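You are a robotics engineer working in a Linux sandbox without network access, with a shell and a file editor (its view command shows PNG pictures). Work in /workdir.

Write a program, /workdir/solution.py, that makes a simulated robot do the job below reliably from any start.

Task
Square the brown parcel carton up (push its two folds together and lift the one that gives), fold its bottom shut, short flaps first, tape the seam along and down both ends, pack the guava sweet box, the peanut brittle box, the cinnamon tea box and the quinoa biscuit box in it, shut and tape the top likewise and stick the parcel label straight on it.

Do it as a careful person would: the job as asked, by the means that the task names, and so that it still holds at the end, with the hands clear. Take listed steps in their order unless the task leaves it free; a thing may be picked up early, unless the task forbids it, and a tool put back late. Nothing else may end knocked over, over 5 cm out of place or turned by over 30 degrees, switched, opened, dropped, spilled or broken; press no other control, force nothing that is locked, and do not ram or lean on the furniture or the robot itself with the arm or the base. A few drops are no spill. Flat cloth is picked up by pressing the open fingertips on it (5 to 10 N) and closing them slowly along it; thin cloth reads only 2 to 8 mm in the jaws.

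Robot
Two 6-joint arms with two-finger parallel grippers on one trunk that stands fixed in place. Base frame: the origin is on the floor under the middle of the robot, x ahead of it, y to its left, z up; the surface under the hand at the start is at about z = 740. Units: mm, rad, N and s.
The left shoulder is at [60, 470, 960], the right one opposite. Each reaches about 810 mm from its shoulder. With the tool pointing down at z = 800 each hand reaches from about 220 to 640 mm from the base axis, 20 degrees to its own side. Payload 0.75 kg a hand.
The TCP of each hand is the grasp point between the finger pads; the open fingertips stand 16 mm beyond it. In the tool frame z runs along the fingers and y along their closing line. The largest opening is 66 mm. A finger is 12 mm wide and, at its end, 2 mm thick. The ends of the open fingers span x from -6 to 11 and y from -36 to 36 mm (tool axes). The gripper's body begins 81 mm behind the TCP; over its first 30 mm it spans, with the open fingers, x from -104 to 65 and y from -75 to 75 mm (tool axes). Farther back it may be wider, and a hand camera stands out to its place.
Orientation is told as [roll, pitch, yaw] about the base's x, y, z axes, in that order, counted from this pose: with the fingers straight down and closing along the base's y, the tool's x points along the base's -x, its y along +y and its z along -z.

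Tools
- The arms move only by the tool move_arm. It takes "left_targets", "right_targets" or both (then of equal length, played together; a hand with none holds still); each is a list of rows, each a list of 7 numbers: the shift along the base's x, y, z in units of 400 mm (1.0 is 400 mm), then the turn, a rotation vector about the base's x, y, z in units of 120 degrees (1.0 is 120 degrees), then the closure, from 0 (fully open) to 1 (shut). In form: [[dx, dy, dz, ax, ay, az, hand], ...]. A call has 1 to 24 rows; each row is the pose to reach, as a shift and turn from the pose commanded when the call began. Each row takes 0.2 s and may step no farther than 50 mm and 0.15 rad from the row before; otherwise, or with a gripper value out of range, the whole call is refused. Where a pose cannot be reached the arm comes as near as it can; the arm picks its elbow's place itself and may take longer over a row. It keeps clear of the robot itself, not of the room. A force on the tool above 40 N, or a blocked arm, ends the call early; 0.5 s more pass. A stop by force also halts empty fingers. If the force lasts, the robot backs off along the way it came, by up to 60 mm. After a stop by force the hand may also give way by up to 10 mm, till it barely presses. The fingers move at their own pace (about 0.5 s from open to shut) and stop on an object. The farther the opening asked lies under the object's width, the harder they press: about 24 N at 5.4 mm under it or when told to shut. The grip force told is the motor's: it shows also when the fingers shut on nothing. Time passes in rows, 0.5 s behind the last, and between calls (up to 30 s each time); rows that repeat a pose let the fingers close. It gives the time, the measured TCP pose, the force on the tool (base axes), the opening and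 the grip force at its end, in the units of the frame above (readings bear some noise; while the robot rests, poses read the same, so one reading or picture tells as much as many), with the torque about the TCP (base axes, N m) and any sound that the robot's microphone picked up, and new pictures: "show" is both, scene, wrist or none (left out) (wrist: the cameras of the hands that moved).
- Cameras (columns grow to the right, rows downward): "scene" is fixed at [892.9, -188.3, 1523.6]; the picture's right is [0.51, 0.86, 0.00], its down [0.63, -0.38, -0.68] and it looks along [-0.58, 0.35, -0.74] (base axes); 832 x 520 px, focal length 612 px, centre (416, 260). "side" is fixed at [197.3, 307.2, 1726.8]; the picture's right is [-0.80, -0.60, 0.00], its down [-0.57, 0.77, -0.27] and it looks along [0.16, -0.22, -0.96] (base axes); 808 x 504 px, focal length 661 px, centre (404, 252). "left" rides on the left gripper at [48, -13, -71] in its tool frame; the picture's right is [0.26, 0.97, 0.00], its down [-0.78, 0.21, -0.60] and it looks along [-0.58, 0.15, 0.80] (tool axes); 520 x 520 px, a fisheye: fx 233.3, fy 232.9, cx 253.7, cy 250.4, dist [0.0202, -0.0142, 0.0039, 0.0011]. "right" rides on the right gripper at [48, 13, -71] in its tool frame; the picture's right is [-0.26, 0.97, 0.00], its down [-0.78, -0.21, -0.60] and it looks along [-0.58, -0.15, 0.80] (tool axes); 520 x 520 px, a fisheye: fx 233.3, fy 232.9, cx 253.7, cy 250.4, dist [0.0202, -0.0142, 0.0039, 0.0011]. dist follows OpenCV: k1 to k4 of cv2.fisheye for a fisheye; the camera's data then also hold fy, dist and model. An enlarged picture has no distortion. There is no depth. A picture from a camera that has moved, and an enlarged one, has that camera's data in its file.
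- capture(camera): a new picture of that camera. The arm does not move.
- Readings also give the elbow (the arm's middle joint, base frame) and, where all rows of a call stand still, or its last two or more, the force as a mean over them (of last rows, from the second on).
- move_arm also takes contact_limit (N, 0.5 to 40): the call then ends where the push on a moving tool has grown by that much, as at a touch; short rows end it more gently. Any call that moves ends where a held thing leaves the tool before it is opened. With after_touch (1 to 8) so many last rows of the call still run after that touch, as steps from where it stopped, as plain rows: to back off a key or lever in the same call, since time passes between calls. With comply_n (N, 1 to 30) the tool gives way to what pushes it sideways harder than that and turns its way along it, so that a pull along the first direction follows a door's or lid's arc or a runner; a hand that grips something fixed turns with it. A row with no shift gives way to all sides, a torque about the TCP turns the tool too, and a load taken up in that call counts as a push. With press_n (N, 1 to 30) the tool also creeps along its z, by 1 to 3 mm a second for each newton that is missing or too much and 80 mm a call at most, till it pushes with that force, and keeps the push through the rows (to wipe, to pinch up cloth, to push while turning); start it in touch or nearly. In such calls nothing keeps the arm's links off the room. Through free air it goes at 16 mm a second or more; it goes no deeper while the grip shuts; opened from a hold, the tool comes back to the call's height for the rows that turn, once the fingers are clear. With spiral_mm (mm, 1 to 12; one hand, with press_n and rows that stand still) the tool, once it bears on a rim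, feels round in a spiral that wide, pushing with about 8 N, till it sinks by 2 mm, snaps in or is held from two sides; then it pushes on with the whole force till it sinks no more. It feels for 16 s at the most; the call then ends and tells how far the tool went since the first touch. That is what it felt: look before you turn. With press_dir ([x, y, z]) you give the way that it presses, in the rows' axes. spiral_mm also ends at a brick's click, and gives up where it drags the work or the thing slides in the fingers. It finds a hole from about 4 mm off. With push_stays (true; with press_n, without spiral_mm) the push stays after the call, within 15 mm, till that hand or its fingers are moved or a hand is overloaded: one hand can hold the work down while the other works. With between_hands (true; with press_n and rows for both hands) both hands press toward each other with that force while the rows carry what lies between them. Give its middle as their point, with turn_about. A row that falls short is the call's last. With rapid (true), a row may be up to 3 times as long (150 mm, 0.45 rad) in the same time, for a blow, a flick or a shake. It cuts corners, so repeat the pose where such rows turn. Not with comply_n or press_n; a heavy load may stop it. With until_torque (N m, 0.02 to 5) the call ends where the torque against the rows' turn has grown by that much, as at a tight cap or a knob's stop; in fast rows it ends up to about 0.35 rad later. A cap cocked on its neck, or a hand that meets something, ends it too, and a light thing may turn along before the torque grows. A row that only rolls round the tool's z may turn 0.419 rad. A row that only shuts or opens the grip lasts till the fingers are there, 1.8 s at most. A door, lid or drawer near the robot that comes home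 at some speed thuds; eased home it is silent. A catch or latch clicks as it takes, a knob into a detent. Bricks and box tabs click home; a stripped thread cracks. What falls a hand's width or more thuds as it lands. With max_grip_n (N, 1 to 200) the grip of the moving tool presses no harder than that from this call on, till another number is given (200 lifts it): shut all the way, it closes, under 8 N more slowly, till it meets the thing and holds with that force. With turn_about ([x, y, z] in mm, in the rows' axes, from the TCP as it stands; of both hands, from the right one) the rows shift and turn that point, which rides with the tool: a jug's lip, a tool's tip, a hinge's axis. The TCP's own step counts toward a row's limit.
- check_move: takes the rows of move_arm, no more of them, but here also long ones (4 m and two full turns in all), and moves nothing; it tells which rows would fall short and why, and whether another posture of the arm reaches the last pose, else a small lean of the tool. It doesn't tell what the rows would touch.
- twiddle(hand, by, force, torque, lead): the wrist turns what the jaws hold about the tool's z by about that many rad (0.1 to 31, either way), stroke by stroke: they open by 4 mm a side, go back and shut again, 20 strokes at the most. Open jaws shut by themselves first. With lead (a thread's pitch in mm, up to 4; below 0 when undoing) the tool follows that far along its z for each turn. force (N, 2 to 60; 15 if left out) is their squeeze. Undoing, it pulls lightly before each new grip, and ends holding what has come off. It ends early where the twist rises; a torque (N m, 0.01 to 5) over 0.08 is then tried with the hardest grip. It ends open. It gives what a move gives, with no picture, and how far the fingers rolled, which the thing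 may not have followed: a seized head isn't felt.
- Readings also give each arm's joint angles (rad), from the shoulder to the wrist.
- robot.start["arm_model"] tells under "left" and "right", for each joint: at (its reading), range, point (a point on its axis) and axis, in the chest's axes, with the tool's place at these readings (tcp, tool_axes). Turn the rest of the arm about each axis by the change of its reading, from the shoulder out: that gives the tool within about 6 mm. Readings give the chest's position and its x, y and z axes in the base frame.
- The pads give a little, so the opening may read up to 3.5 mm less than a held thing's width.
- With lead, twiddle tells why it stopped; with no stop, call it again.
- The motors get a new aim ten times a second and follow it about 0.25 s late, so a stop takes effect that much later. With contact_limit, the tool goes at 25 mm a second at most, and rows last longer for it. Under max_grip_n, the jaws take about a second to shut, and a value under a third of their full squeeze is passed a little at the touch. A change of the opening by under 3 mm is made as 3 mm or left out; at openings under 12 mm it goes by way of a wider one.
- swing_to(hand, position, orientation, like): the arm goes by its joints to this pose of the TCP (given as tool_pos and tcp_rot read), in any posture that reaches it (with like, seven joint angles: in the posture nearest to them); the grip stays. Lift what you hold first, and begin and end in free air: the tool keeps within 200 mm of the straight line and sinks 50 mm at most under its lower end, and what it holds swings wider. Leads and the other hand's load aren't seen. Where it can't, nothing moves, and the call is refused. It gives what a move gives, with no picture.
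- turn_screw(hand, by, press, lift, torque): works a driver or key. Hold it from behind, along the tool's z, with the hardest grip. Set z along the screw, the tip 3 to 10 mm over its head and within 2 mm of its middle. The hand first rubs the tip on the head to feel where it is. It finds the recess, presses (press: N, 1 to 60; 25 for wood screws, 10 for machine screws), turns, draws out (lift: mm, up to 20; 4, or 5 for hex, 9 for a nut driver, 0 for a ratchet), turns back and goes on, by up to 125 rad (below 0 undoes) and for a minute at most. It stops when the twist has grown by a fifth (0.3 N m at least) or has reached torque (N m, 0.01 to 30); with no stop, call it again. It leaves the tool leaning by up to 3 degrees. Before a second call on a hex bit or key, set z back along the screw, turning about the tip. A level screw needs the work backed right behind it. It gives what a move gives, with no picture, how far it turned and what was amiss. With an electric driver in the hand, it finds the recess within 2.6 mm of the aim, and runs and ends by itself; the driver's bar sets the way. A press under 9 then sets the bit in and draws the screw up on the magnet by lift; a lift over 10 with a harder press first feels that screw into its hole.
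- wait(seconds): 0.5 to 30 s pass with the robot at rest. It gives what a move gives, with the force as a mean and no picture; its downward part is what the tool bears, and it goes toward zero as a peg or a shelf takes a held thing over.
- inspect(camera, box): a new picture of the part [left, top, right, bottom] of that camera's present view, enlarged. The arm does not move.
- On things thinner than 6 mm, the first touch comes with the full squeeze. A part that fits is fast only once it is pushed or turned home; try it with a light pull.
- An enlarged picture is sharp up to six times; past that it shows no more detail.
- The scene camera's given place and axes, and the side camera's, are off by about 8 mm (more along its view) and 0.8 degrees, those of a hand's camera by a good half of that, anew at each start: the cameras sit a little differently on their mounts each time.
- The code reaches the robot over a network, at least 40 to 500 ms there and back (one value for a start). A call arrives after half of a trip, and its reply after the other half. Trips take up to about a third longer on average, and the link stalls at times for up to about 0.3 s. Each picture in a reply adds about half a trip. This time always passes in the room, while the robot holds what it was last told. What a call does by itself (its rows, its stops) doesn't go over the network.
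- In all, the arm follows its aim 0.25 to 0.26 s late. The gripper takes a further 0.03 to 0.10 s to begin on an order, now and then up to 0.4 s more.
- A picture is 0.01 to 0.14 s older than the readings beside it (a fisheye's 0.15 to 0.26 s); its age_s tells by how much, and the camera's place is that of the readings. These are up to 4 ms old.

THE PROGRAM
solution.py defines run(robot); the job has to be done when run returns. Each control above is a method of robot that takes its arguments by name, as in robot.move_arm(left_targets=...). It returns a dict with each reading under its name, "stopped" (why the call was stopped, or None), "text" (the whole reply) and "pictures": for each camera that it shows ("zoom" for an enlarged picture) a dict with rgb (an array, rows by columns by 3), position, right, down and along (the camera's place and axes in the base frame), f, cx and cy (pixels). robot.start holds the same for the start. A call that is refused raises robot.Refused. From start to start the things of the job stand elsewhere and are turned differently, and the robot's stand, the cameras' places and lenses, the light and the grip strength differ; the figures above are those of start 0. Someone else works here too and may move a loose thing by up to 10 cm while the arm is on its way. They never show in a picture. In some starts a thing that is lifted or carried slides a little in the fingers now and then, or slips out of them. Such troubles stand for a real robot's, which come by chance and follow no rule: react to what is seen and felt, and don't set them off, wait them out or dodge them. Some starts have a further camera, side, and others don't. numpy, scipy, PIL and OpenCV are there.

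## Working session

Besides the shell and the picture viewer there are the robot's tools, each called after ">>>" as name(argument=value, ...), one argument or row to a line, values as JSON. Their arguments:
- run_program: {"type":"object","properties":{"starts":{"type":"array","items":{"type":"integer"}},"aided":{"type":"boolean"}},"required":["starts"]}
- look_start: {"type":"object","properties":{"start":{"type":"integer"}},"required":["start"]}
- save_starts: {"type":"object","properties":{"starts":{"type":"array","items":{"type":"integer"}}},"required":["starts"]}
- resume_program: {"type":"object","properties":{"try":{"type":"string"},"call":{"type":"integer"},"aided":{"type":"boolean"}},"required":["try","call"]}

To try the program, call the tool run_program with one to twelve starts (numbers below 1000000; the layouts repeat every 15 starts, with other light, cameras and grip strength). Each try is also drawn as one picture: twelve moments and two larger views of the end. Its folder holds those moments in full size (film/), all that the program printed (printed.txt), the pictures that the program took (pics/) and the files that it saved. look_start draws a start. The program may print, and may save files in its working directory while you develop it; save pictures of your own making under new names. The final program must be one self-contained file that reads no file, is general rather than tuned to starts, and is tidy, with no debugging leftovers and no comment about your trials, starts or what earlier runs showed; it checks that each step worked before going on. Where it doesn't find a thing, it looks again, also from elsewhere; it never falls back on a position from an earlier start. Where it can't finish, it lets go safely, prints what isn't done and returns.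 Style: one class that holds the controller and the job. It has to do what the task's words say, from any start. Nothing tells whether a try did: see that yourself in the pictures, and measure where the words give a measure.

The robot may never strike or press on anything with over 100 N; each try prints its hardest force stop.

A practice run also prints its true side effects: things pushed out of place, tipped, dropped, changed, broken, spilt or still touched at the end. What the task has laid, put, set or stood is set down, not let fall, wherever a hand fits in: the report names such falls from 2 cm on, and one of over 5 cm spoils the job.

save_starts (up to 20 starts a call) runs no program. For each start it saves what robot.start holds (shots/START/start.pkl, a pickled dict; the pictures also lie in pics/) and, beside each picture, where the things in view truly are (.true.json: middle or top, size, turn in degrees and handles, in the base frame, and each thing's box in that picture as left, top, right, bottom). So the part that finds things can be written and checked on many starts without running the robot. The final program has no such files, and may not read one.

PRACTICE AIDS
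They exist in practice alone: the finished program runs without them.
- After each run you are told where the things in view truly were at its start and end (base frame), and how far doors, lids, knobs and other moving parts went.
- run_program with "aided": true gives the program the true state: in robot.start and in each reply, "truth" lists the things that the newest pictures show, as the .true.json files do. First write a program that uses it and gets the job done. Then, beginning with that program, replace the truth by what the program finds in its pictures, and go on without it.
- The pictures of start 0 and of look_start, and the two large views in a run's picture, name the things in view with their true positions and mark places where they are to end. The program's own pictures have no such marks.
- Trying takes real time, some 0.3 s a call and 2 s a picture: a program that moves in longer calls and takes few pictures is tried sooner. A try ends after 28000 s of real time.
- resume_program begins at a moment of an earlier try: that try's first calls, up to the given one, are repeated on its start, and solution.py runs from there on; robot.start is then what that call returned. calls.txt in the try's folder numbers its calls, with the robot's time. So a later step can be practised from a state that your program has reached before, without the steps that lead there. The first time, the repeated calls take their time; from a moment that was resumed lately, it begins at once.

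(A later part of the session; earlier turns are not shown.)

```bash
cd /workdir; wc -l src/*.py; cat src/00_head.py
```

```text
  261 src/00_head.py
  394 src/10_control.py
  156 src/15_sight.py
   39 src/20_survey.py
  265 src/30_carton.py
  130 src/40_tape.py
  132 src/50_pack.py
   64 src/60_run.py
 1441 total
"""Square, tape, pack, close and label a parcel carton with two arms.

Lengths are mm, forces N and angles rad unless a name or a docstring says degrees.
A pose is a pair (position, rotation matrix) in the base frame.
"""
from collections import namedtuple
from itertools import product

import cv2
import numpy as np
from scipy import ndimage
from scipy.spatial.transform import Rotation

HANDS = ("left", "right")
X, Y, Z = np.eye(3)
DOWN = np.diag([-1.0, 1.0, -1.0])
TABLE = 740.0

# Arm: link lengths, joint ranges and the stiffness of the joint servos (N mm / rad).
UPPER_ARM = np.array([59.55, 0.0, 300.0])
UPPER_LENGTH = float(np.linalg.norm(UPPER_ARM))
STRAIGHT = float(np.arctan2(UPPER_ARM[0], UPPER_ARM[2]))
FOREARM, HAND_LENGTH, FINGERTIP = 300.0, 199.8, 16.0
JOINT_RANGE = np.array([[-3.05, 3.05], [-1.81, 1.22], [0.04, 3.10],
                        [-3.05, 3.05], [-1.83, 2.19], [-3.05, 3.05]])
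STIFFNESS = np.array([86.0, 330.0, 220.0, 48.0, 105.0, 30.0]) * 1e3
OPEN, SHUT = 0.0, 1.0
TIP = np.array([3.0, 0.0, FINGERTIP])
# Balls that enclose a finger (beside its pad) and the rest of the hand: x, y, z in the tool frame, radius.
FINGER_BALLS = np.array([[3, 1, 13, 4], [3, 3, 5, 7], [2, 7, -8, 10], [1, 10, -20, 13], [1, 14, -33, 16],
                         [0, 18, -56, 22]], float)
HAND_BALLS = np.array([[0, y, -86, 18] for y in (-54, -27, 0, 27, 54)]
                      + [[0, 0, -115, 38], [0, 0, -155, 34], [0, 0, -200, 34], [50, 0, -75, 18],
                         [-45, 0, -125, 20], [-82, 0, -125, 32]], float)

CAMERA = np.array([48.0, 0.0, -71.0])
# Poses to look from at the start: x, y, z, lean, the way it leans and the hand's turn about the upright (degrees).
TOUR = {"left": [(330, 330, 1060, 0, 0, 0), (400, 600, 930, 0, 0, 0), (330, 560, 960, 35, -70, -40),
                 (420, 430, 930, 25, 180, -100), (470, 280, 900, 20, -60, -130), (400, 150, 920, 40, -70, -60),
                 (480, 200, 900, 30, 0, 10), (440, 380, 920, 25, 80, 80), (340, 250, 1000, 10, 180, 30)],
        "right": [(330, -260, 1040, 0, 0, 0), (350, -130, 920, 0, 0, 0), (440, -100, 930, 35, 40, 60),
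                  (480, -200, 900, 20, 100, 130), (400, -280, 900, 30, 90, 90), (330, -330, 930, 20, 180, 30),
                  (450, -260, 900, 25, -40, -50), (400, -180, 900, 15, 180, -20), (330, -200, 1000, 15, 60, 40)]}

GOODS = {"guava sweet box": (80, 50, 38), "peanut brittle box": (75, 45, 35),
         "cinnamon tea box": (70, 50, 40), "quinoa biscuit box": (80, 45, 36)}
BOARD, CARTON_FLOOR = 9.0, 8.0
# Hue and its tolerance (degrees) and least saturation; the label is white.
COLOURS = {"carton": (38, 17, 0.2), "gun": (0, 13, 0.3), "label": None,
           "guava sweet box": (324, 20, 0.17), "peanut brittle box": (34, 14, 0.45),
           "cinnamon tea box": (105, 30, 0.3), "quinoa biscuit box": (214, 20, 0.3)}

# Carton: x runs across the seam, away from the robot, and y along it, to the left.
# A place is (x, y, degrees). STATION is where both hands reach all flaps and both ends of the seam.
SQUARING = np.array([425.0, 262.0, -5.0])
STATION = np.array([415.0, 258.0, -12.0])
PACKING = np.array([430.0, 328.0, -12.0])
FLAPS = {"left": (0, 1), "right": (0, -1), "far": (1, 0), "near": (-1, 0)}
FLAP = 76.0
UPRIGHT, INVERTED = 103.0, 177.0
# Angle of a flap (degrees), how far from its crease a fingertip pushes it, and the force a long flap takes.
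FLAP_ARC = ((0, 62, 2), (10, 61, 6), (20, 60, 7), (30, 58, 6), (45, 56, 5), (60, 53, 4), (75, 51, 3), (90, 49, 3))
# Where the creased flaps come to rest (degrees).
SHORT_REST, LONG_REST = 73, 50

# Tape gun: x runs from the middle of the handle toward the roller, z along the roll's axle.
GUN_GRASP, GUN_HUB, GUN_ROLLER = np.array([[36, 0, 29], [124, 28, 55], [230, -32, 29]])
GUN_BALLS = np.array([[151, 28, 29, 34], [97, 28, 29, 34], [124, 55, 29, 34], [124, 1, 29, 34], [230, -32, 41, 17],
                      [230, -32, 17, 17], [190, -9, 29, 30]], float)
# How it hangs in the hand: the grasp's shift along x and z, and its droop and twist (degrees).
GUN_HOLD = np.array([-4.0, -2.0, 53.0, 0.0])
GUN_WEIGHT = 3.5
LABEL_HEIGHT = 75.0

Step = namedtuple("Step", "p R grip push joints", defaults=(None,) * 5)
Step.__doc__ = """A waypoint of one hand. None keeps the last value; push is the force that the hand is
to exert there; with joints (True or a posture) the way there is straight in joint space."""

Box = namedtuple("Box", "centre axes half")

Trouble = RuntimeError


def vec(*values):
    return np.array(values, float)


def unit(v):
    v = np.asarray(v, float)
    return v / np.linalg.norm(v, axis=-1, keepdims=True)


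def turn(axis, degrees):
    return Rotation.from_rotvec(unit(axis) * np.radians(degrees)).as_matrix()


def rotvec(R):
    return Rotation.from_matrix(R).as_rotvec()


def from_rotvec(v):
    return Rotation.from_rotvec(v).as_matrix()


def heading(degrees):
    return vec(np.cos(np.radians(degrees)), np.sin(np.radians(degrees)), 0.0)


def bearing(v):
    return float(np.degrees(np.arctan2(v[1], v[0])))


def wrap(degrees, period=360.0):
    return (degrees + period / 2) % period - period / 2


def leaning(toward, degrees):
    """The direction that leans from straight down toward a level direction."""
    return unit(toward) * np.sin(np.radians(degrees)) - Z * np.cos(np.radians(degrees))


def tool_axes(z, x=None, y=None):
    """The tool orientation with the fingers along z and its x or y as near as can be to the one given."""
    z = unit(z)
    if x is not None:
        x = unit(x - z * (z @ x))
        return np.stack([x, np.cross(z, x), z], 1)
    y = unit(y - z * (z @ y))
    return np.stack([np.cross(y, z), y, z], 1)


def slanted(lean, way, roll):
    """The tool orientation that leans toward a bearing; with no roll the camera is on the upper side."""
    return turn(Z, way) @ turn(Y, -lean) @ turn(Z, roll + 180) @ DOWN


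def about(axis, angle):
    c, s = np.cos(angle), np.sin(angle)
    R = np.eye(3)
    i, j = (axis + 1) % 3, (axis + 2) % 3
    R[i, i], R[i, j], R[j, i], R[j, j] = c, -s, s, c
    return R


def side_of(hand):
    return -1.0 if hand == "left" else 1.0


def within_range(q, margin=0.0):
    return q is not None and bool(np.all(q > JOINT_RANGE[:, 0] + margin) and np.all(q < JOINT_RANGE[:, 1] - margin))


def reaching(point, R, spot=TIP, **more):
    """The waypoint that brings a spot of the tool frame, the fingertips unless told, to a point."""
    return Step(point - R @ spot, R, **more)


def level_box(centre, yaw, size):
    return Box(np.asarray(centre, float), turn(Z, yaw), np.asarray(size, float) / 2)


def box_distance(box, points):
    d = np.abs((points - box.centre) @ box.axes) - box.half
    return np.linalg.norm(np.maximum(d, 0), axis=-1) + np.minimum(d.max(-1), 0)


def project(view, points):
    """Pixel coordinates (pixel middles at whole numbers) of points in a view."""
    d = (np.asarray(points, float) - view["p"]) @ view["R"]
    if view["dist"] is None:
        scale = 1 / np.maximum(d[..., 2], 1e-6)
    else:
        r = np.hypot(d[..., 0], d[..., 1]) + 1e-9
        angle = np.arctan2(r, d[..., 2])
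        scale = angle * np.polyval([*view["dist"][::-1], 1.0], np.minimum(angle, 1.7) ** 2) / r
    return view["centre"] + view["focal"] * d[..., :2] * scale[..., None]


def camera_rays(view, pixels):
    """Unit rays through pixels, in the camera's own axes."""
    m = (np.asarray(pixels, float) - view["centre"]) / view["focal"]
    if view["dist"] is None:
        return unit(np.concatenate([m, np.ones_like(m[..., :1])], -1))
    r = np.linalg.norm(m, axis=-1, keepdims=True) + 1e-9
    angle = r
    for _ in range(8):
        angle = r / np.polyval([*view["dist"][::-1], 1.0], angle ** 2)
    return np.concatenate([np.sin(angle) * m / r, np.cos(angle)], -1)



def placed(place, points):
    """Points of a thing's own frame, whose origin is on the table, in the base frame."""
    return vec(place[0], place[1], TABLE) + points @ about(2, np.radians(place[2])).T


def bounds(place, shape):
    """The upright box that encloses a shape and reaches down to the table."""
    low, high = shape.min((0, 1)) * vec(1, 1, 0), shape.max((0, 1))
    return level_box(placed(place, (low + high) / 2), place[2], high - low)


def sheet(corner, side, other):
    """The outline of a parallelogram. A shape is an array of such outlines."""
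    f = np.linspace(0, 1, 6, endpoint=False)[:, None]
    return corner + np.vstack([f * side, side + f * other, other + (1 - f) * side, (1 - f) * other])


def block(low, high):
    low, high = vec(*low), vec(*high)
    edges = np.diag(high - low)
    return np.array([sheet(corner, sign * edges[i - 1], sign * edges[i - 2])
                     for i in range(3) for corner, sign in ((low, 1), (high, -1))])


def tube_shape(angle, length=253.0):
    """The carton lying, with its walls at an angle (degrees); cut short, its far end is shut."""
    wall = vec(0, -145 * np.cos(np.radians(angle)), 4 + 154 * np.sin(np.radians(angle)))
    corner = vec(-126.5, 114 - wall[1] / 2, 0)
    return np.array([sheet(corner + shift, length * X, side) for shift, side in
                     ((0, wall), (0, -228 * Y), (wall, -228 * Y), (-228 * Y, wall))]
                    + [sheet(corner + length * X, wall, -228 * Y)] * (length < 253))


def on_flap(flap, angle, radius, along=0.0):
    """A point of a flap's outer face, from the middle of the rim, and that face's normal."""
    out = vec(*FLAPS[flap], 0)
    c, s = np.cos(np.radians(angle)), np.sin(np.radians(angle))
    crease = out * vec(77, 112, 0) - 3.5 * abs(out[1]) * Z + along * np.abs(np.cross(Z, out))
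    normal = c * out + s * Z
    return crease + radius * (c * Z - s * out) + 2 * normal, normal


def standing_shape(height, left, right, far, near):
    """The carton standing, with the angles (degrees) of its upper flaps."""
    faces = list(block((-79, -114, 0), (79, 114, height)))
    for flap, angle in zip(FLAPS, (left, right, far, near)):
        half = 74 if flap in HANDS else 110
        corner, edge, end = (on_flap(flap, angle, *where)[0] for where in ((0, -half), (FLAP, -half), (0, half)))
        faces.append(sheet(corner + height * Z, edge - corner, end - corner))
    return np.array(faces)


def goods_shape(name, foot):
    length, width, height = GOODS[name]
    return block((-length / 2, -width / 2, foot), (length / 2, width / 2, foot + height))


def label_shape(height):
    return sheet(vec(-57, -38, height), 114 * X, 76 * Y)[None]


def gun_in_hand(hold):
    """The gun's origin and axes in the tool frame."""
    axes = turn(Y, -hold[2]) @ turn(X, 180) @ turn(Z, hold[3])
    return -axes @ (GUN_GRASP + vec(hold[0], 0, hold[1])), axes


GUN_HANDLE = block((-64, -10.5, 15), (64, 10.5, 43.5))
BULK = {"gun": block((-64, -45, 0), (243, 82, 58)), "label": block((-57, -55, 0), (84, 55, LABEL_HEIGHT))}
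```

```bash
cd /workdir; cat src/10_control.py
```

```text
class ParcelPacker:
    def __init__(self, robot):
        self.robot = robot
        self.reading = robot.start
        self.zero = {h: np.zeros(6) for h in HANDS}
        self.shift = {h: np.zeros(3) for h in HANDS}
        self.mount = {h: np.zeros(6) for h in HANDS}
        self.grip = {h: OPEN for h in HANDS}
        self.push = {h: np.zeros(3) for h in HANDS}
        self.slack = {h: np.zeros(6) for h in HANDS}
        self.trim = {h: np.zeros(6) for h in HANDS}
        self.aim = {h: self.joints(h) for h in HANDS}
        self.command = {h: self.read_pose(h) for h in HANDS}
        self.synced = {h: False for h in HANDS}
        self.load = {h: np.zeros((0, 4)) for h in HANDS}
        self.tint = {h: np.ones(3) for h in HANDS}
        self.places, self.shapes = {}, {}
        self.rim, self.hold, self.holding, self.packed = 0.0, GUN_HOLD, {}, []
        self.things = {"table": level_box((800, 0, TABLE - 200), 0, (1200, 3000, 400)),
                       "stand": level_box((-30, 0, 733), 0, (420, 1200, 200)),
                       "background": level_box((925, 250, 900), 0, (600, 500, 450))}

    # ------------------------------------------------------------------ kinematics

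    def shoulder(self, hand):
        return vec(60.0, -470.0 * side_of(hand), 960.0) + self.shift[hand]

    def arm_chain(self, hand, q):
        """Points on and directions of the six joint axes, and the tool's pose."""
        s = side_of(hand)
        waist = about(2, s * q[0])
        elbow = self.shoulder(hand) + waist @ about(1, q[1]) @ UPPER_ARM
        fore = waist @ about(1, q[1] + q[2] - np.pi / 2)
        wrist = elbow + FOREARM * fore[:, 0]
        rolled = fore @ about(0, s * q[3])
        last = rolled @ about(1, q[4]) @ about(0, s * q[5])
        points = np.array([self.shoulder(hand), self.shoulder(hand), elbow, wrist, wrist, wrist])
        axes = np.array([s * Z, waist[:, 1], waist[:, 1], s * fore[:, 0], rolled[:, 1], s * last[:, 0]])
        return points, axes, wrist + HAND_LENGTH * last[:, 0], last @ about(1, np.pi / 2)

    def forward(self, hand, q):
        return self.arm_chain(hand, q)[2:]

    def jacobian(self, hand, q):
        points, axes, p, _ = self.arm_chain(hand, q)
        return np.vstack([np.cross(axes, p - points).T, axes.T])

    def inverse(self, hand, p, R, near=None):
        """Elbow-up joint angles for a pose (nearest to a posture, else with the least forearm roll)."""
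        s = side_of(hand)
        w = p - HAND_LENGTH * R[:, 2] - self.shoulder(hand)
        upper, reach = UPPER_LENGTH, np.linalg.norm(w)
        if not 60 < reach < upper + FOREARM - 0.2:
            return None
        waist = np.arctan2(w[1], w[0])
        lift = (np.arctan2(np.hypot(w[0], w[1]), w[2]) - STRAIGHT
                - np.arccos((upper ** 2 + reach ** 2 - FOREARM ** 2) / (2 * upper * reach)))
        bend = np.pi + STRAIGHT - np.arccos((upper ** 2 + FOREARM ** 2 - reach ** 2) / (2 * upper * FOREARM))
        M = (about(2, waist) @ about(1, lift + bend - np.pi / 2)).T @ R @ about(1, -np.pi / 2)
        postures = []
        for f in (1, -1):
            q = vec(s * waist, lift, bend, s * np.arctan2(f * M[1, 0], -f * M[2, 0]),
                    f * np.arccos(np.clip(M[0, 0], -1, 1)), s * np.arctan2(f * M[0, 1], f * M[0, 2]))
            if near is not None:
                q[[3, 5]] += 2 * np.pi * np.round((near - q)[[3, 5]] / (2 * np.pi))
            postures.append(q)
        return min(postures, key=lambda q: abs(q[3]) if near is None else np.abs(q - near).sum())

    def motor_pose(self, hand, q):
        """The pose that the robot reads at some motor angles."""
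        p, R = self.forward(hand, q)
        return p - self.shift[hand], R

    # ------------------------------------------------------------------ readings

    def call(self, name, **arguments):
        reply = getattr(self.robot, name)(**arguments)
        if "left_tool_pos" in reply:
            self.reading = reply
        return reply

    def read_pose(self, hand):
        angles = self.reading[hand + "_tcp_rot"]
        return vec(*self.reading[hand + "_tool_pos"]), Rotation.from_euler("xyz", angles).as_matrix() @ DOWN

    def read_joints(self, hand):
        q = vec(*self.reading[hand + "_joint angles"])[[0, 1, 3, 4, 5, 6]]
        for _ in range(2):
            p, R = self.motor_pose(hand, q)
            told_p, told_R = self.read_pose(hand)
            J = self.jacobian(hand, q) * vec(1, 1, 1, 200, 200, 200)[:, None]
            gap = np.r_[told_p - p, 200 * rotvec(told_R @ R.T)]
            q = q + np.linalg.solve(J.T @ J + 400 * np.eye(6), J.T @ gap)
        return q

    def joints(self, hand):
        return self.read_joints(hand) + self.zero[hand]

    def pose(self, hand):
        """Where the tool truly is."""
        return self.forward(hand, self.joints(hand))

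    def aimed(self, hand):
        """Where the tool was last sent."""
        return self.forward(hand, self.aim[hand])

    def lag(self, hand):
        return self.pose(hand)[0] - self.aimed(hand)[0]

    def width(self, hand):
        return self.reading[hand + "_grip_width"]

    # ------------------------------------------------------------------ motion

    def motor_aim(self, hand, q, slack, push):
        """The motor angles that bring the joints to q against sag, friction and a force on the tool."""
        points = self.arm_chain(hand, q)[0]
        reach = np.hypot(*(points[3] - points[0])[:2])
        friction = vec(0.002, 0.003 + 2.5e-5 * reach, 0.008, 0.003, 0.005, 0.003)
        sag = vec(0.0, friction[1], 0.009, 0.0, 0.0, 0.0)
        give = self.jacobian(hand, q)[:3].T @ push / STIFFNESS
        return q - self.zero[hand] - sag + friction * slack + give + self.trim[hand]

    def trace(self, hand, q, step, fractions):
        """The postures at some fractions of the way from q to a waypoint; None if one is out of reach."""
        p0, R0 = self.forward(hand, q)
        p1 = p0 if step.p is None else step.p
        R1 = R0 if step.R is None else step.R
        if step.joints is not None:
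            goal = self.inverse(hand, p1, R1) if step.joints is True else step.joints
            return [q + (goal - q) * f for f in fractions] if within_range(goal) else None
        spin, way = rotvec(R1 @ R0.T), []
        for f in fractions:
            q = self.inverse(hand, p0 + (p1 - p0) * f, from_rotvec(spin * f) @ R0, q)
            if not within_range(q):
                return None
            way.append(q)
        return way

    def plan(self, paths, pace, spin):
        """Cuts the waypoints of one or both hands into rows of (posture, grip, push)."""
        rows = {h: [(self.aim[h], self.grip[h], self.push[h])] for h in paths}
        for i in range(max(map(len, paths.values()))):
            steps = {h: path[i] if i < len(path) else Step() for h, path in paths.items()}
            count = 1
            for h, step in steps.items():
                q, _, push = rows[h][-1]
                way = self.trace(h, q, step, np.linspace(0, 1, 9))
                if way is None:
                    raise Trouble(f"the {h} hand cannot reach {np.round(step.p if step.p is not None else 0)}")
                for a, b in zip(way, way[1:]):
                    (pa, Ra), (pb, Rb) = self.forward(h, a), self.forward(h, b)
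                    count = max(count, 8 * np.linalg.norm(pb - pa) / pace, 8 * np.abs(b - a).max() / 0.25,
                                8 * np.linalg.norm(rotvec(Rb @ Ra.T)) / spin)
                if step.push is not None:
                    count = max(count, np.linalg.norm(step.push - push) / 4)
            fractions = np.linspace(0, 1, int(np.ceil(count - 1e-3)) + 1)[1:]
            for h, step in steps.items():
                q, grip, push = rows[h][-1]
                way = self.trace(h, q, step, fractions)
                if way is None:
                    raise Trouble(f"the {h} hand cannot follow its way")
                end = push if step.push is None else step.push
                rows[h] += [(q, grip if step.grip is None else step.grip, push + (end - push) * f)
                            for q, f in zip(way, fractions)]
        return {h: r[1:] for h, r in rows.items()}

    def move(self, left=None, right=None, pace=30.0, spin=0.11, dwell=0, **options):
        """Moves along waypoints at pace mm and spin rad a row. Raises Trouble if it is stopped."""
        paths = {h: [p] if isinstance(p, Step) else list(p) for h, p in zip(HANDS, (left, right)) if p is not None}
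        rows = self.plan(paths, pace, spin)
        rows = {h: r + r[-1:] * dwell for h, r in rows.items()}
        total = len(next(iter(rows.values())))
        size = int(np.ceil(total / np.ceil(total / 22)))
        for i in range(0, total, size):
            self.play({h: r[i:i + size] for h, r in rows.items()}, options)

    def play(self, rows, options):
        targets, ends = {}, {}
        for h, path in rows.items():
            (p0, R0), q0, slack = self.command[h], self.aim[h], self.slack[h]
            last_p, last_R = p0, R0
            targets[h + "_targets"] = []
            for q, grip, push in path:
                slack, q0 = np.clip(slack + (q - q0) / 0.003, -1, 1), q
                p, R = self.motor_pose(h, self.motor_aim(h, q, slack, push))
                shift, spin = p - last_p, rotvec(R @ last_R.T)
                last_p = last_p + shift * min(1.0, 49 / (np.linalg.norm(shift) + 1e-9))
                last_R = from_rotvec(spin * min(1.0, 0.147 / (np.linalg.norm(spin) + 1e-9))) @ last_R
                targets[h + "_targets"].append(
                    [*map(float, (last_p - p0) / 400), *map(float, rotvec(last_R @ R0.T) / np.radians(120)), float(grip)])
            ends[h] = (last_p, last_R), slack
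        reply = self.call("move_arm", **targets, **options)
        reached = not reply["stopped"] and "out of reach" not in reply["text"]
        for h, path in rows.items():
            self.aim[h], self.grip[h], self.push[h] = path[-1]
            self.command[h], self.slack[h] = ends[h]
            if not reached:
                self.aim[h], self.push[h] = self.joints(h), np.zeros(3)
                self.command[h], self.synced[h] = self.read_pose(h), False
        if not reached:
            raise Trouble(f"a move was cut short ({reply['stopped'] or 'out of reach'})")

    def sync(self, hand):
        """In free air: makes the robot's commanded pose known exactly."""
        if self.synced[hand]:
            return
        q = self.motor_aim(hand, self.aim[hand], self.slack[hand], np.zeros(3))
        p, R = self.motor_pose(hand, q)
        try:
            self.call("swing_to", hand=hand, position=p.tolist(), like=np.insert(q, 2, 0.0).tolist(),
                      orientation=Rotation.from_matrix(R @ DOWN).as_euler("xyz").tolist())
        except self.robot.Refused:
            return
        self.command[hand], self.synced[hand] = (p, R), True

    # ------------------------------------------------------------------ clearance

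    def balls(self, hand, q, grip, fingers=True, loaded=True):
        """Balls (x, y, z, radius) that enclose an arm and what it holds."""
        points, _, p, R = self.arm_chain(hand, q)
        finger = FINGER_BALLS[0 if fingers else 4:] + vec(0, 33 * (1 - grip), 0, 0)
        tool = np.vstack([finger, finger * vec(1, -1, 1, 1), HAND_BALLS] + [self.load[hand]] * loaded)
        links = [[*(a + (b - a) * f), 34] for a, b in (points[1:3], points[2:4]) for f in (0.4, 0.6, 0.8, 1.0)]
        return np.vstack([np.c_[p + tool[:, :3] @ R.T, tool[:, 3]], links])

    def clearance(self, hand, q, grip=None, skip=(), fingers=True):
        """How near an arm in a posture comes to the other arm or a known thing, and to which."""
        mine = self.balls(hand, q, self.grip[hand] if grip is None else grip, fingers)
        gaps = {name: (box_distance(box, mine[:, :3]) - mine[:, 3]).min()
                for name, box in self.things.items() if name not in skip}
        other = HANDS[hand == "left"]
        if other not in skip:
            its = self.balls(other, self.aim[other], self.grip[other])
            gaps[other] = (np.linalg.norm(mine[:, None, :3] - its[:, :3], axis=2) - mine[:, 3:] - its[:, 3]).min()
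        return min((gap, name) for name, gap in gaps.items())

    def postures(self, hand, steps, samples=3):
        """For each posture of the wrist in which some waypoints can be followed, the postures on the way."""
        plain = self.inverse(hand, steps[0].p, steps[0].R)
        if plain is None:
            return
        flipped = np.r_[plain[:3], wrap(plain[3] + np.pi, 2 * np.pi), -plain[4], wrap(plain[5] + np.pi, 2 * np.pi)]
        for start in filter(within_range, (plain, flipped)):
            way = [start]
            for step in steps[1:]:
                more = self.trace(hand, way[-1], step, np.linspace(0, 1, samples + 1)[1:])
                if more is None:
                    break
                way += more
            else:
                yield np.array(way)

    def ease(self, hand, steps):
        """How far (in mm, more or less) a way stays from the arm's limits, and its postures."""
        best = -np.inf, None
        for way in self.postures(hand, steps):
            limits = np.minimum(way - JOINT_RANGE[:, 0], JOINT_RANGE[:, 1] - way).min()
            stretch = (UPPER_LENGTH + FOREARM) * (1 - np.sin((way[:, 2].min() - STRAIGHT) / 2 + np.pi / 2))
            margin = min(150 * limits, stretch, 150 * (np.abs(way[:, 4]).min() - 0.1), 40.0)
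            best = max(best, (margin - np.abs(way[:, 3]).max(), way), key=lambda pair: pair[0])
        return best

    def room(self, hand, steps, skip=(), grip=None, fingers=False, beat=-np.inf):
        """How far a way stays from the arm's limits and from other things; only the first if that's under beat."""
        score, way = self.ease(hand, steps)
        if score <= beat:
            return score
        return min(score, *(self.clearance(hand, q, grip, skip, fingers)[0] for q in way[::2]))

    def choose(self, hand, path, forms, enough=15.0, **more):
        """The first form in which a path has enough room, else the one in which it has most."""
        best = -3.0, None
        for form in forms:
            best = max(best, (self.room(hand, path(form), beat=best[0], **more), form), key=lambda pair: pair[0])
            if best[0] >= enough:
                break
        if best[1] is None:
            raise Trouble(f"the {hand} hand has no room for its next move")
        return best[1]

    def route(self, hand, step, skip=(), then=()):
        """Waypoints of a short way through free air to a pose from which further ones can be followed."""
        start = self.aim[hand]
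        way = self.ease(hand, [step, *then])[1]
        if way is None:
            raise Trouble(f"the {hand} hand cannot reach {np.round(step.p)}")
        goal = way[0]
        grip = min(self.grip[hand], self.grip[hand] if step.grip is None else step.grip)

        def raised(q):
            p, R = self.forward(hand, q)
            inward = unit((self.shoulder(hand) - p) * vec(1, 1, 0))
            found = (self.inverse(hand, p + up * Z + back * inward, R, q)
                     for up, back in ((50, 0), (110, 0), (180, 0), (260, 0), (110, 70), (200, 120)))
            return [q] + [v for v in found if within_range(v)]

        known = {}

        def room(a, b):
            key = a.tobytes() + b.tobytes()
            if key not in known:
                count = 2 + int(np.abs(b - a).max() / 0.06)
                known[key] = min(self.clearance(hand, a + (b - a) * f, grip, skip)[0] for f in np.linspace(0, 1, count))
            return known[key]

        wanted = min(25.0, room(start, start) - 1, room(goal, goal) - 1)
        home = self.inverse(hand, vec(300, -400 * side_of(hand), 1150), DOWN)
        ways = [[start, a, *via, b, goal] for a in raised(start) for b in raised(goal) for via in ([], [home])]
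        ways.sort(key=lambda way: sum(np.abs(b - a)[:5].max() for a, b in zip(way, way[1:])))
        for way in ways:
            if all(room(a, b) >= (wanted if i in (0, len(way) - 2) or a is start or b is goal else 20)
                   for i, (a, b) in enumerate(zip(way, way[1:]))):
                return [Step(grip=step.grip, joints=b) for a, b in zip(way, way[1:]) if b is not a]
        raise Trouble(f"the {hand} hand finds no free way to {np.round(step.p)}")

    def travel(self, hand, steps, skip=()):
        """Goes through free air to the first of some waypoints, ready to follow the others."""
        self.trim[hand] = np.zeros(6)
        self.sync(hand)
        self.move(**{hand: self.route(hand, steps[0], skip, steps[1:])}, dwell=2)
        self.trim[hand] = np.clip(self.aim[hand] - self.joints(hand), -0.02, 0.02)

    # ------------------------------------------------------------------ cameras

    def look(self, hand):
        """A picture of a hand's camera, placed where that camera truly is."""
        picture = self.call("capture", camera=hand)["pictures"][hand]
        p, R = self.read_pose(hand)
        u, _, vt = np.linalg.svd(np.stack([picture[k] for k in ("right", "down", "along")], 1))
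        view = dict(hand=hand, rgb=picture["rgb"], q=self.read_joints(hand),
                    on_tool=(R.T @ (picture["position"] - p), R.T @ u @ vt),
                    focal=vec(picture["f"], picture["fy"]), centre=vec(picture["cx"], picture["cy"]) - 0.5,
                    dist=list(picture["dist"]),
                    arms=[(h, self.read_joints(h), 1 - self.width(h) / 66) for h in HANDS])
        return self.place(view)

    def place(self, view):
        p, R = self.forward(view["hand"], view["q"] + self.zero[view["hand"]])
        mount = self.mount[view["hand"]]
        view["tool"] = p, R
        view["p"] = p + R @ (view["on_tool"][0] + mount[:3])
        view["R"] = R @ from_rotvec(mount[3:]) @ view["on_tool"][1]
        return view

    def calibrate(self, views):
        """Fits the joints' zero points and the cameras' mounts to the features that the views share.
        The tool's position is taken to read true straight ahead of each shoulder."""
        sift, found = cv2.SIFT_create(1800, contrastThreshold=0.02), []
        for view in views:
            grey = cv2.resize(cv2.cvtColor(view["rgb"], cv2.COLOR_RGB2GRAY), None, fx=2, fy=2,
                              interpolation=cv2.INTER_CUBIC)
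            keys, marks = sift.detectAndCompute(grey, None)
            pixels = (np.array([k.pt for k in keys]) - 0.75) / 2
            found.append((pixels, camera_rays(view, pixels), np.sqrt(marks / marks.sum(1, keepdims=True))))
        first, second, rays_a, rays_b = [], [], [], []
        for i, (pixels, rays, marks) in enumerate(found):
            for j, (pixels_j, rays_j, marks_j) in enumerate(found[:i]):
                if np.linalg.norm(views[i]["p"] - views[j]["p"]) < 25:
                    continue
                likeness = marks @ marks_j.T
                best = likeness.argmax(1)
                gaps = np.sqrt(np.maximum(2 - 2 * np.partition(likeness, -2, axis=1)[:, -2:], 1e-6))
                good = np.flatnonzero((gaps[:, 1] < 0.75 * gaps[:, 0])
                                      & (likeness.argmax(0)[best] == np.arange(len(best)))
                                      & (np.linalg.norm(pixels - pixels_j[best], axis=1) > 4))
                first += [i] * len(good)
                second += [j] * len(good)
                rays_a.append(rays[good])
                rays_b.append(rays_j[best[good]])
        rays_a, rays_b, first, second = np.vstack(rays_a), np.vstack(rays_b), np.array(first), np.array(second)
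        spread = np.tile(np.r_[np.radians([0.4, 0.4, 0.4, 2, 2, 2]), 3, 3, 3, np.radians([0.4, 0.4, 0.4])], 2)

        ahead = {h: self.inverse(h, self.shoulder(h) + vec(380, 0, -110), DOWN) for h in HANDS}

        def misfit(x):
            for h, part in zip(HANDS, (x * spread).reshape(2, 12)):
                self.zero[h], self.mount[h] = part[:6], part[6:]
                self.shift[h] = self.forward(h, ahead[h])[0] - self.forward(h, ahead[h] + self.zero[h])[0]
            places, axes = (np.array([self.place(v)[k] for v in views]) for k in "pR")
            a = np.einsum("nij,nj->ni", axes[first], rays_a)
            b = np.einsum("nij,nj->ni", axes[second], rays_b)
            base = unit(places[second] - places[first])
            na, nb = np.cross(base, a), np.cross(base, b)
            return (na * b).sum(1) / np.sqrt((na ** 2).sum(1) + (nb ** 2).sum(1) + 1e-4)

        x = np.zeros(24)
        for scale in (0.06, 0.04, 0.03, 0.02, 0.015, 0.01, 0.007, 0.005, 0.003, 0.002, 0.002, 0.002, 0.002):
            r = misfit(x)
            J = np.stack([(misfit(x + 1e-3 * e) - r) / 1e-3 for e in np.eye(24)], 1)
            weight = 0.3 / (1 + (r / scale) ** 2) ** 2 / scale ** 2
            x = x - np.linalg.solve(J.T @ (J * weight[:, None]) + np.eye(24), J.T @ (weight * r) + x)
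        return int((np.abs(misfit(x)) < 0.003).sum())
```

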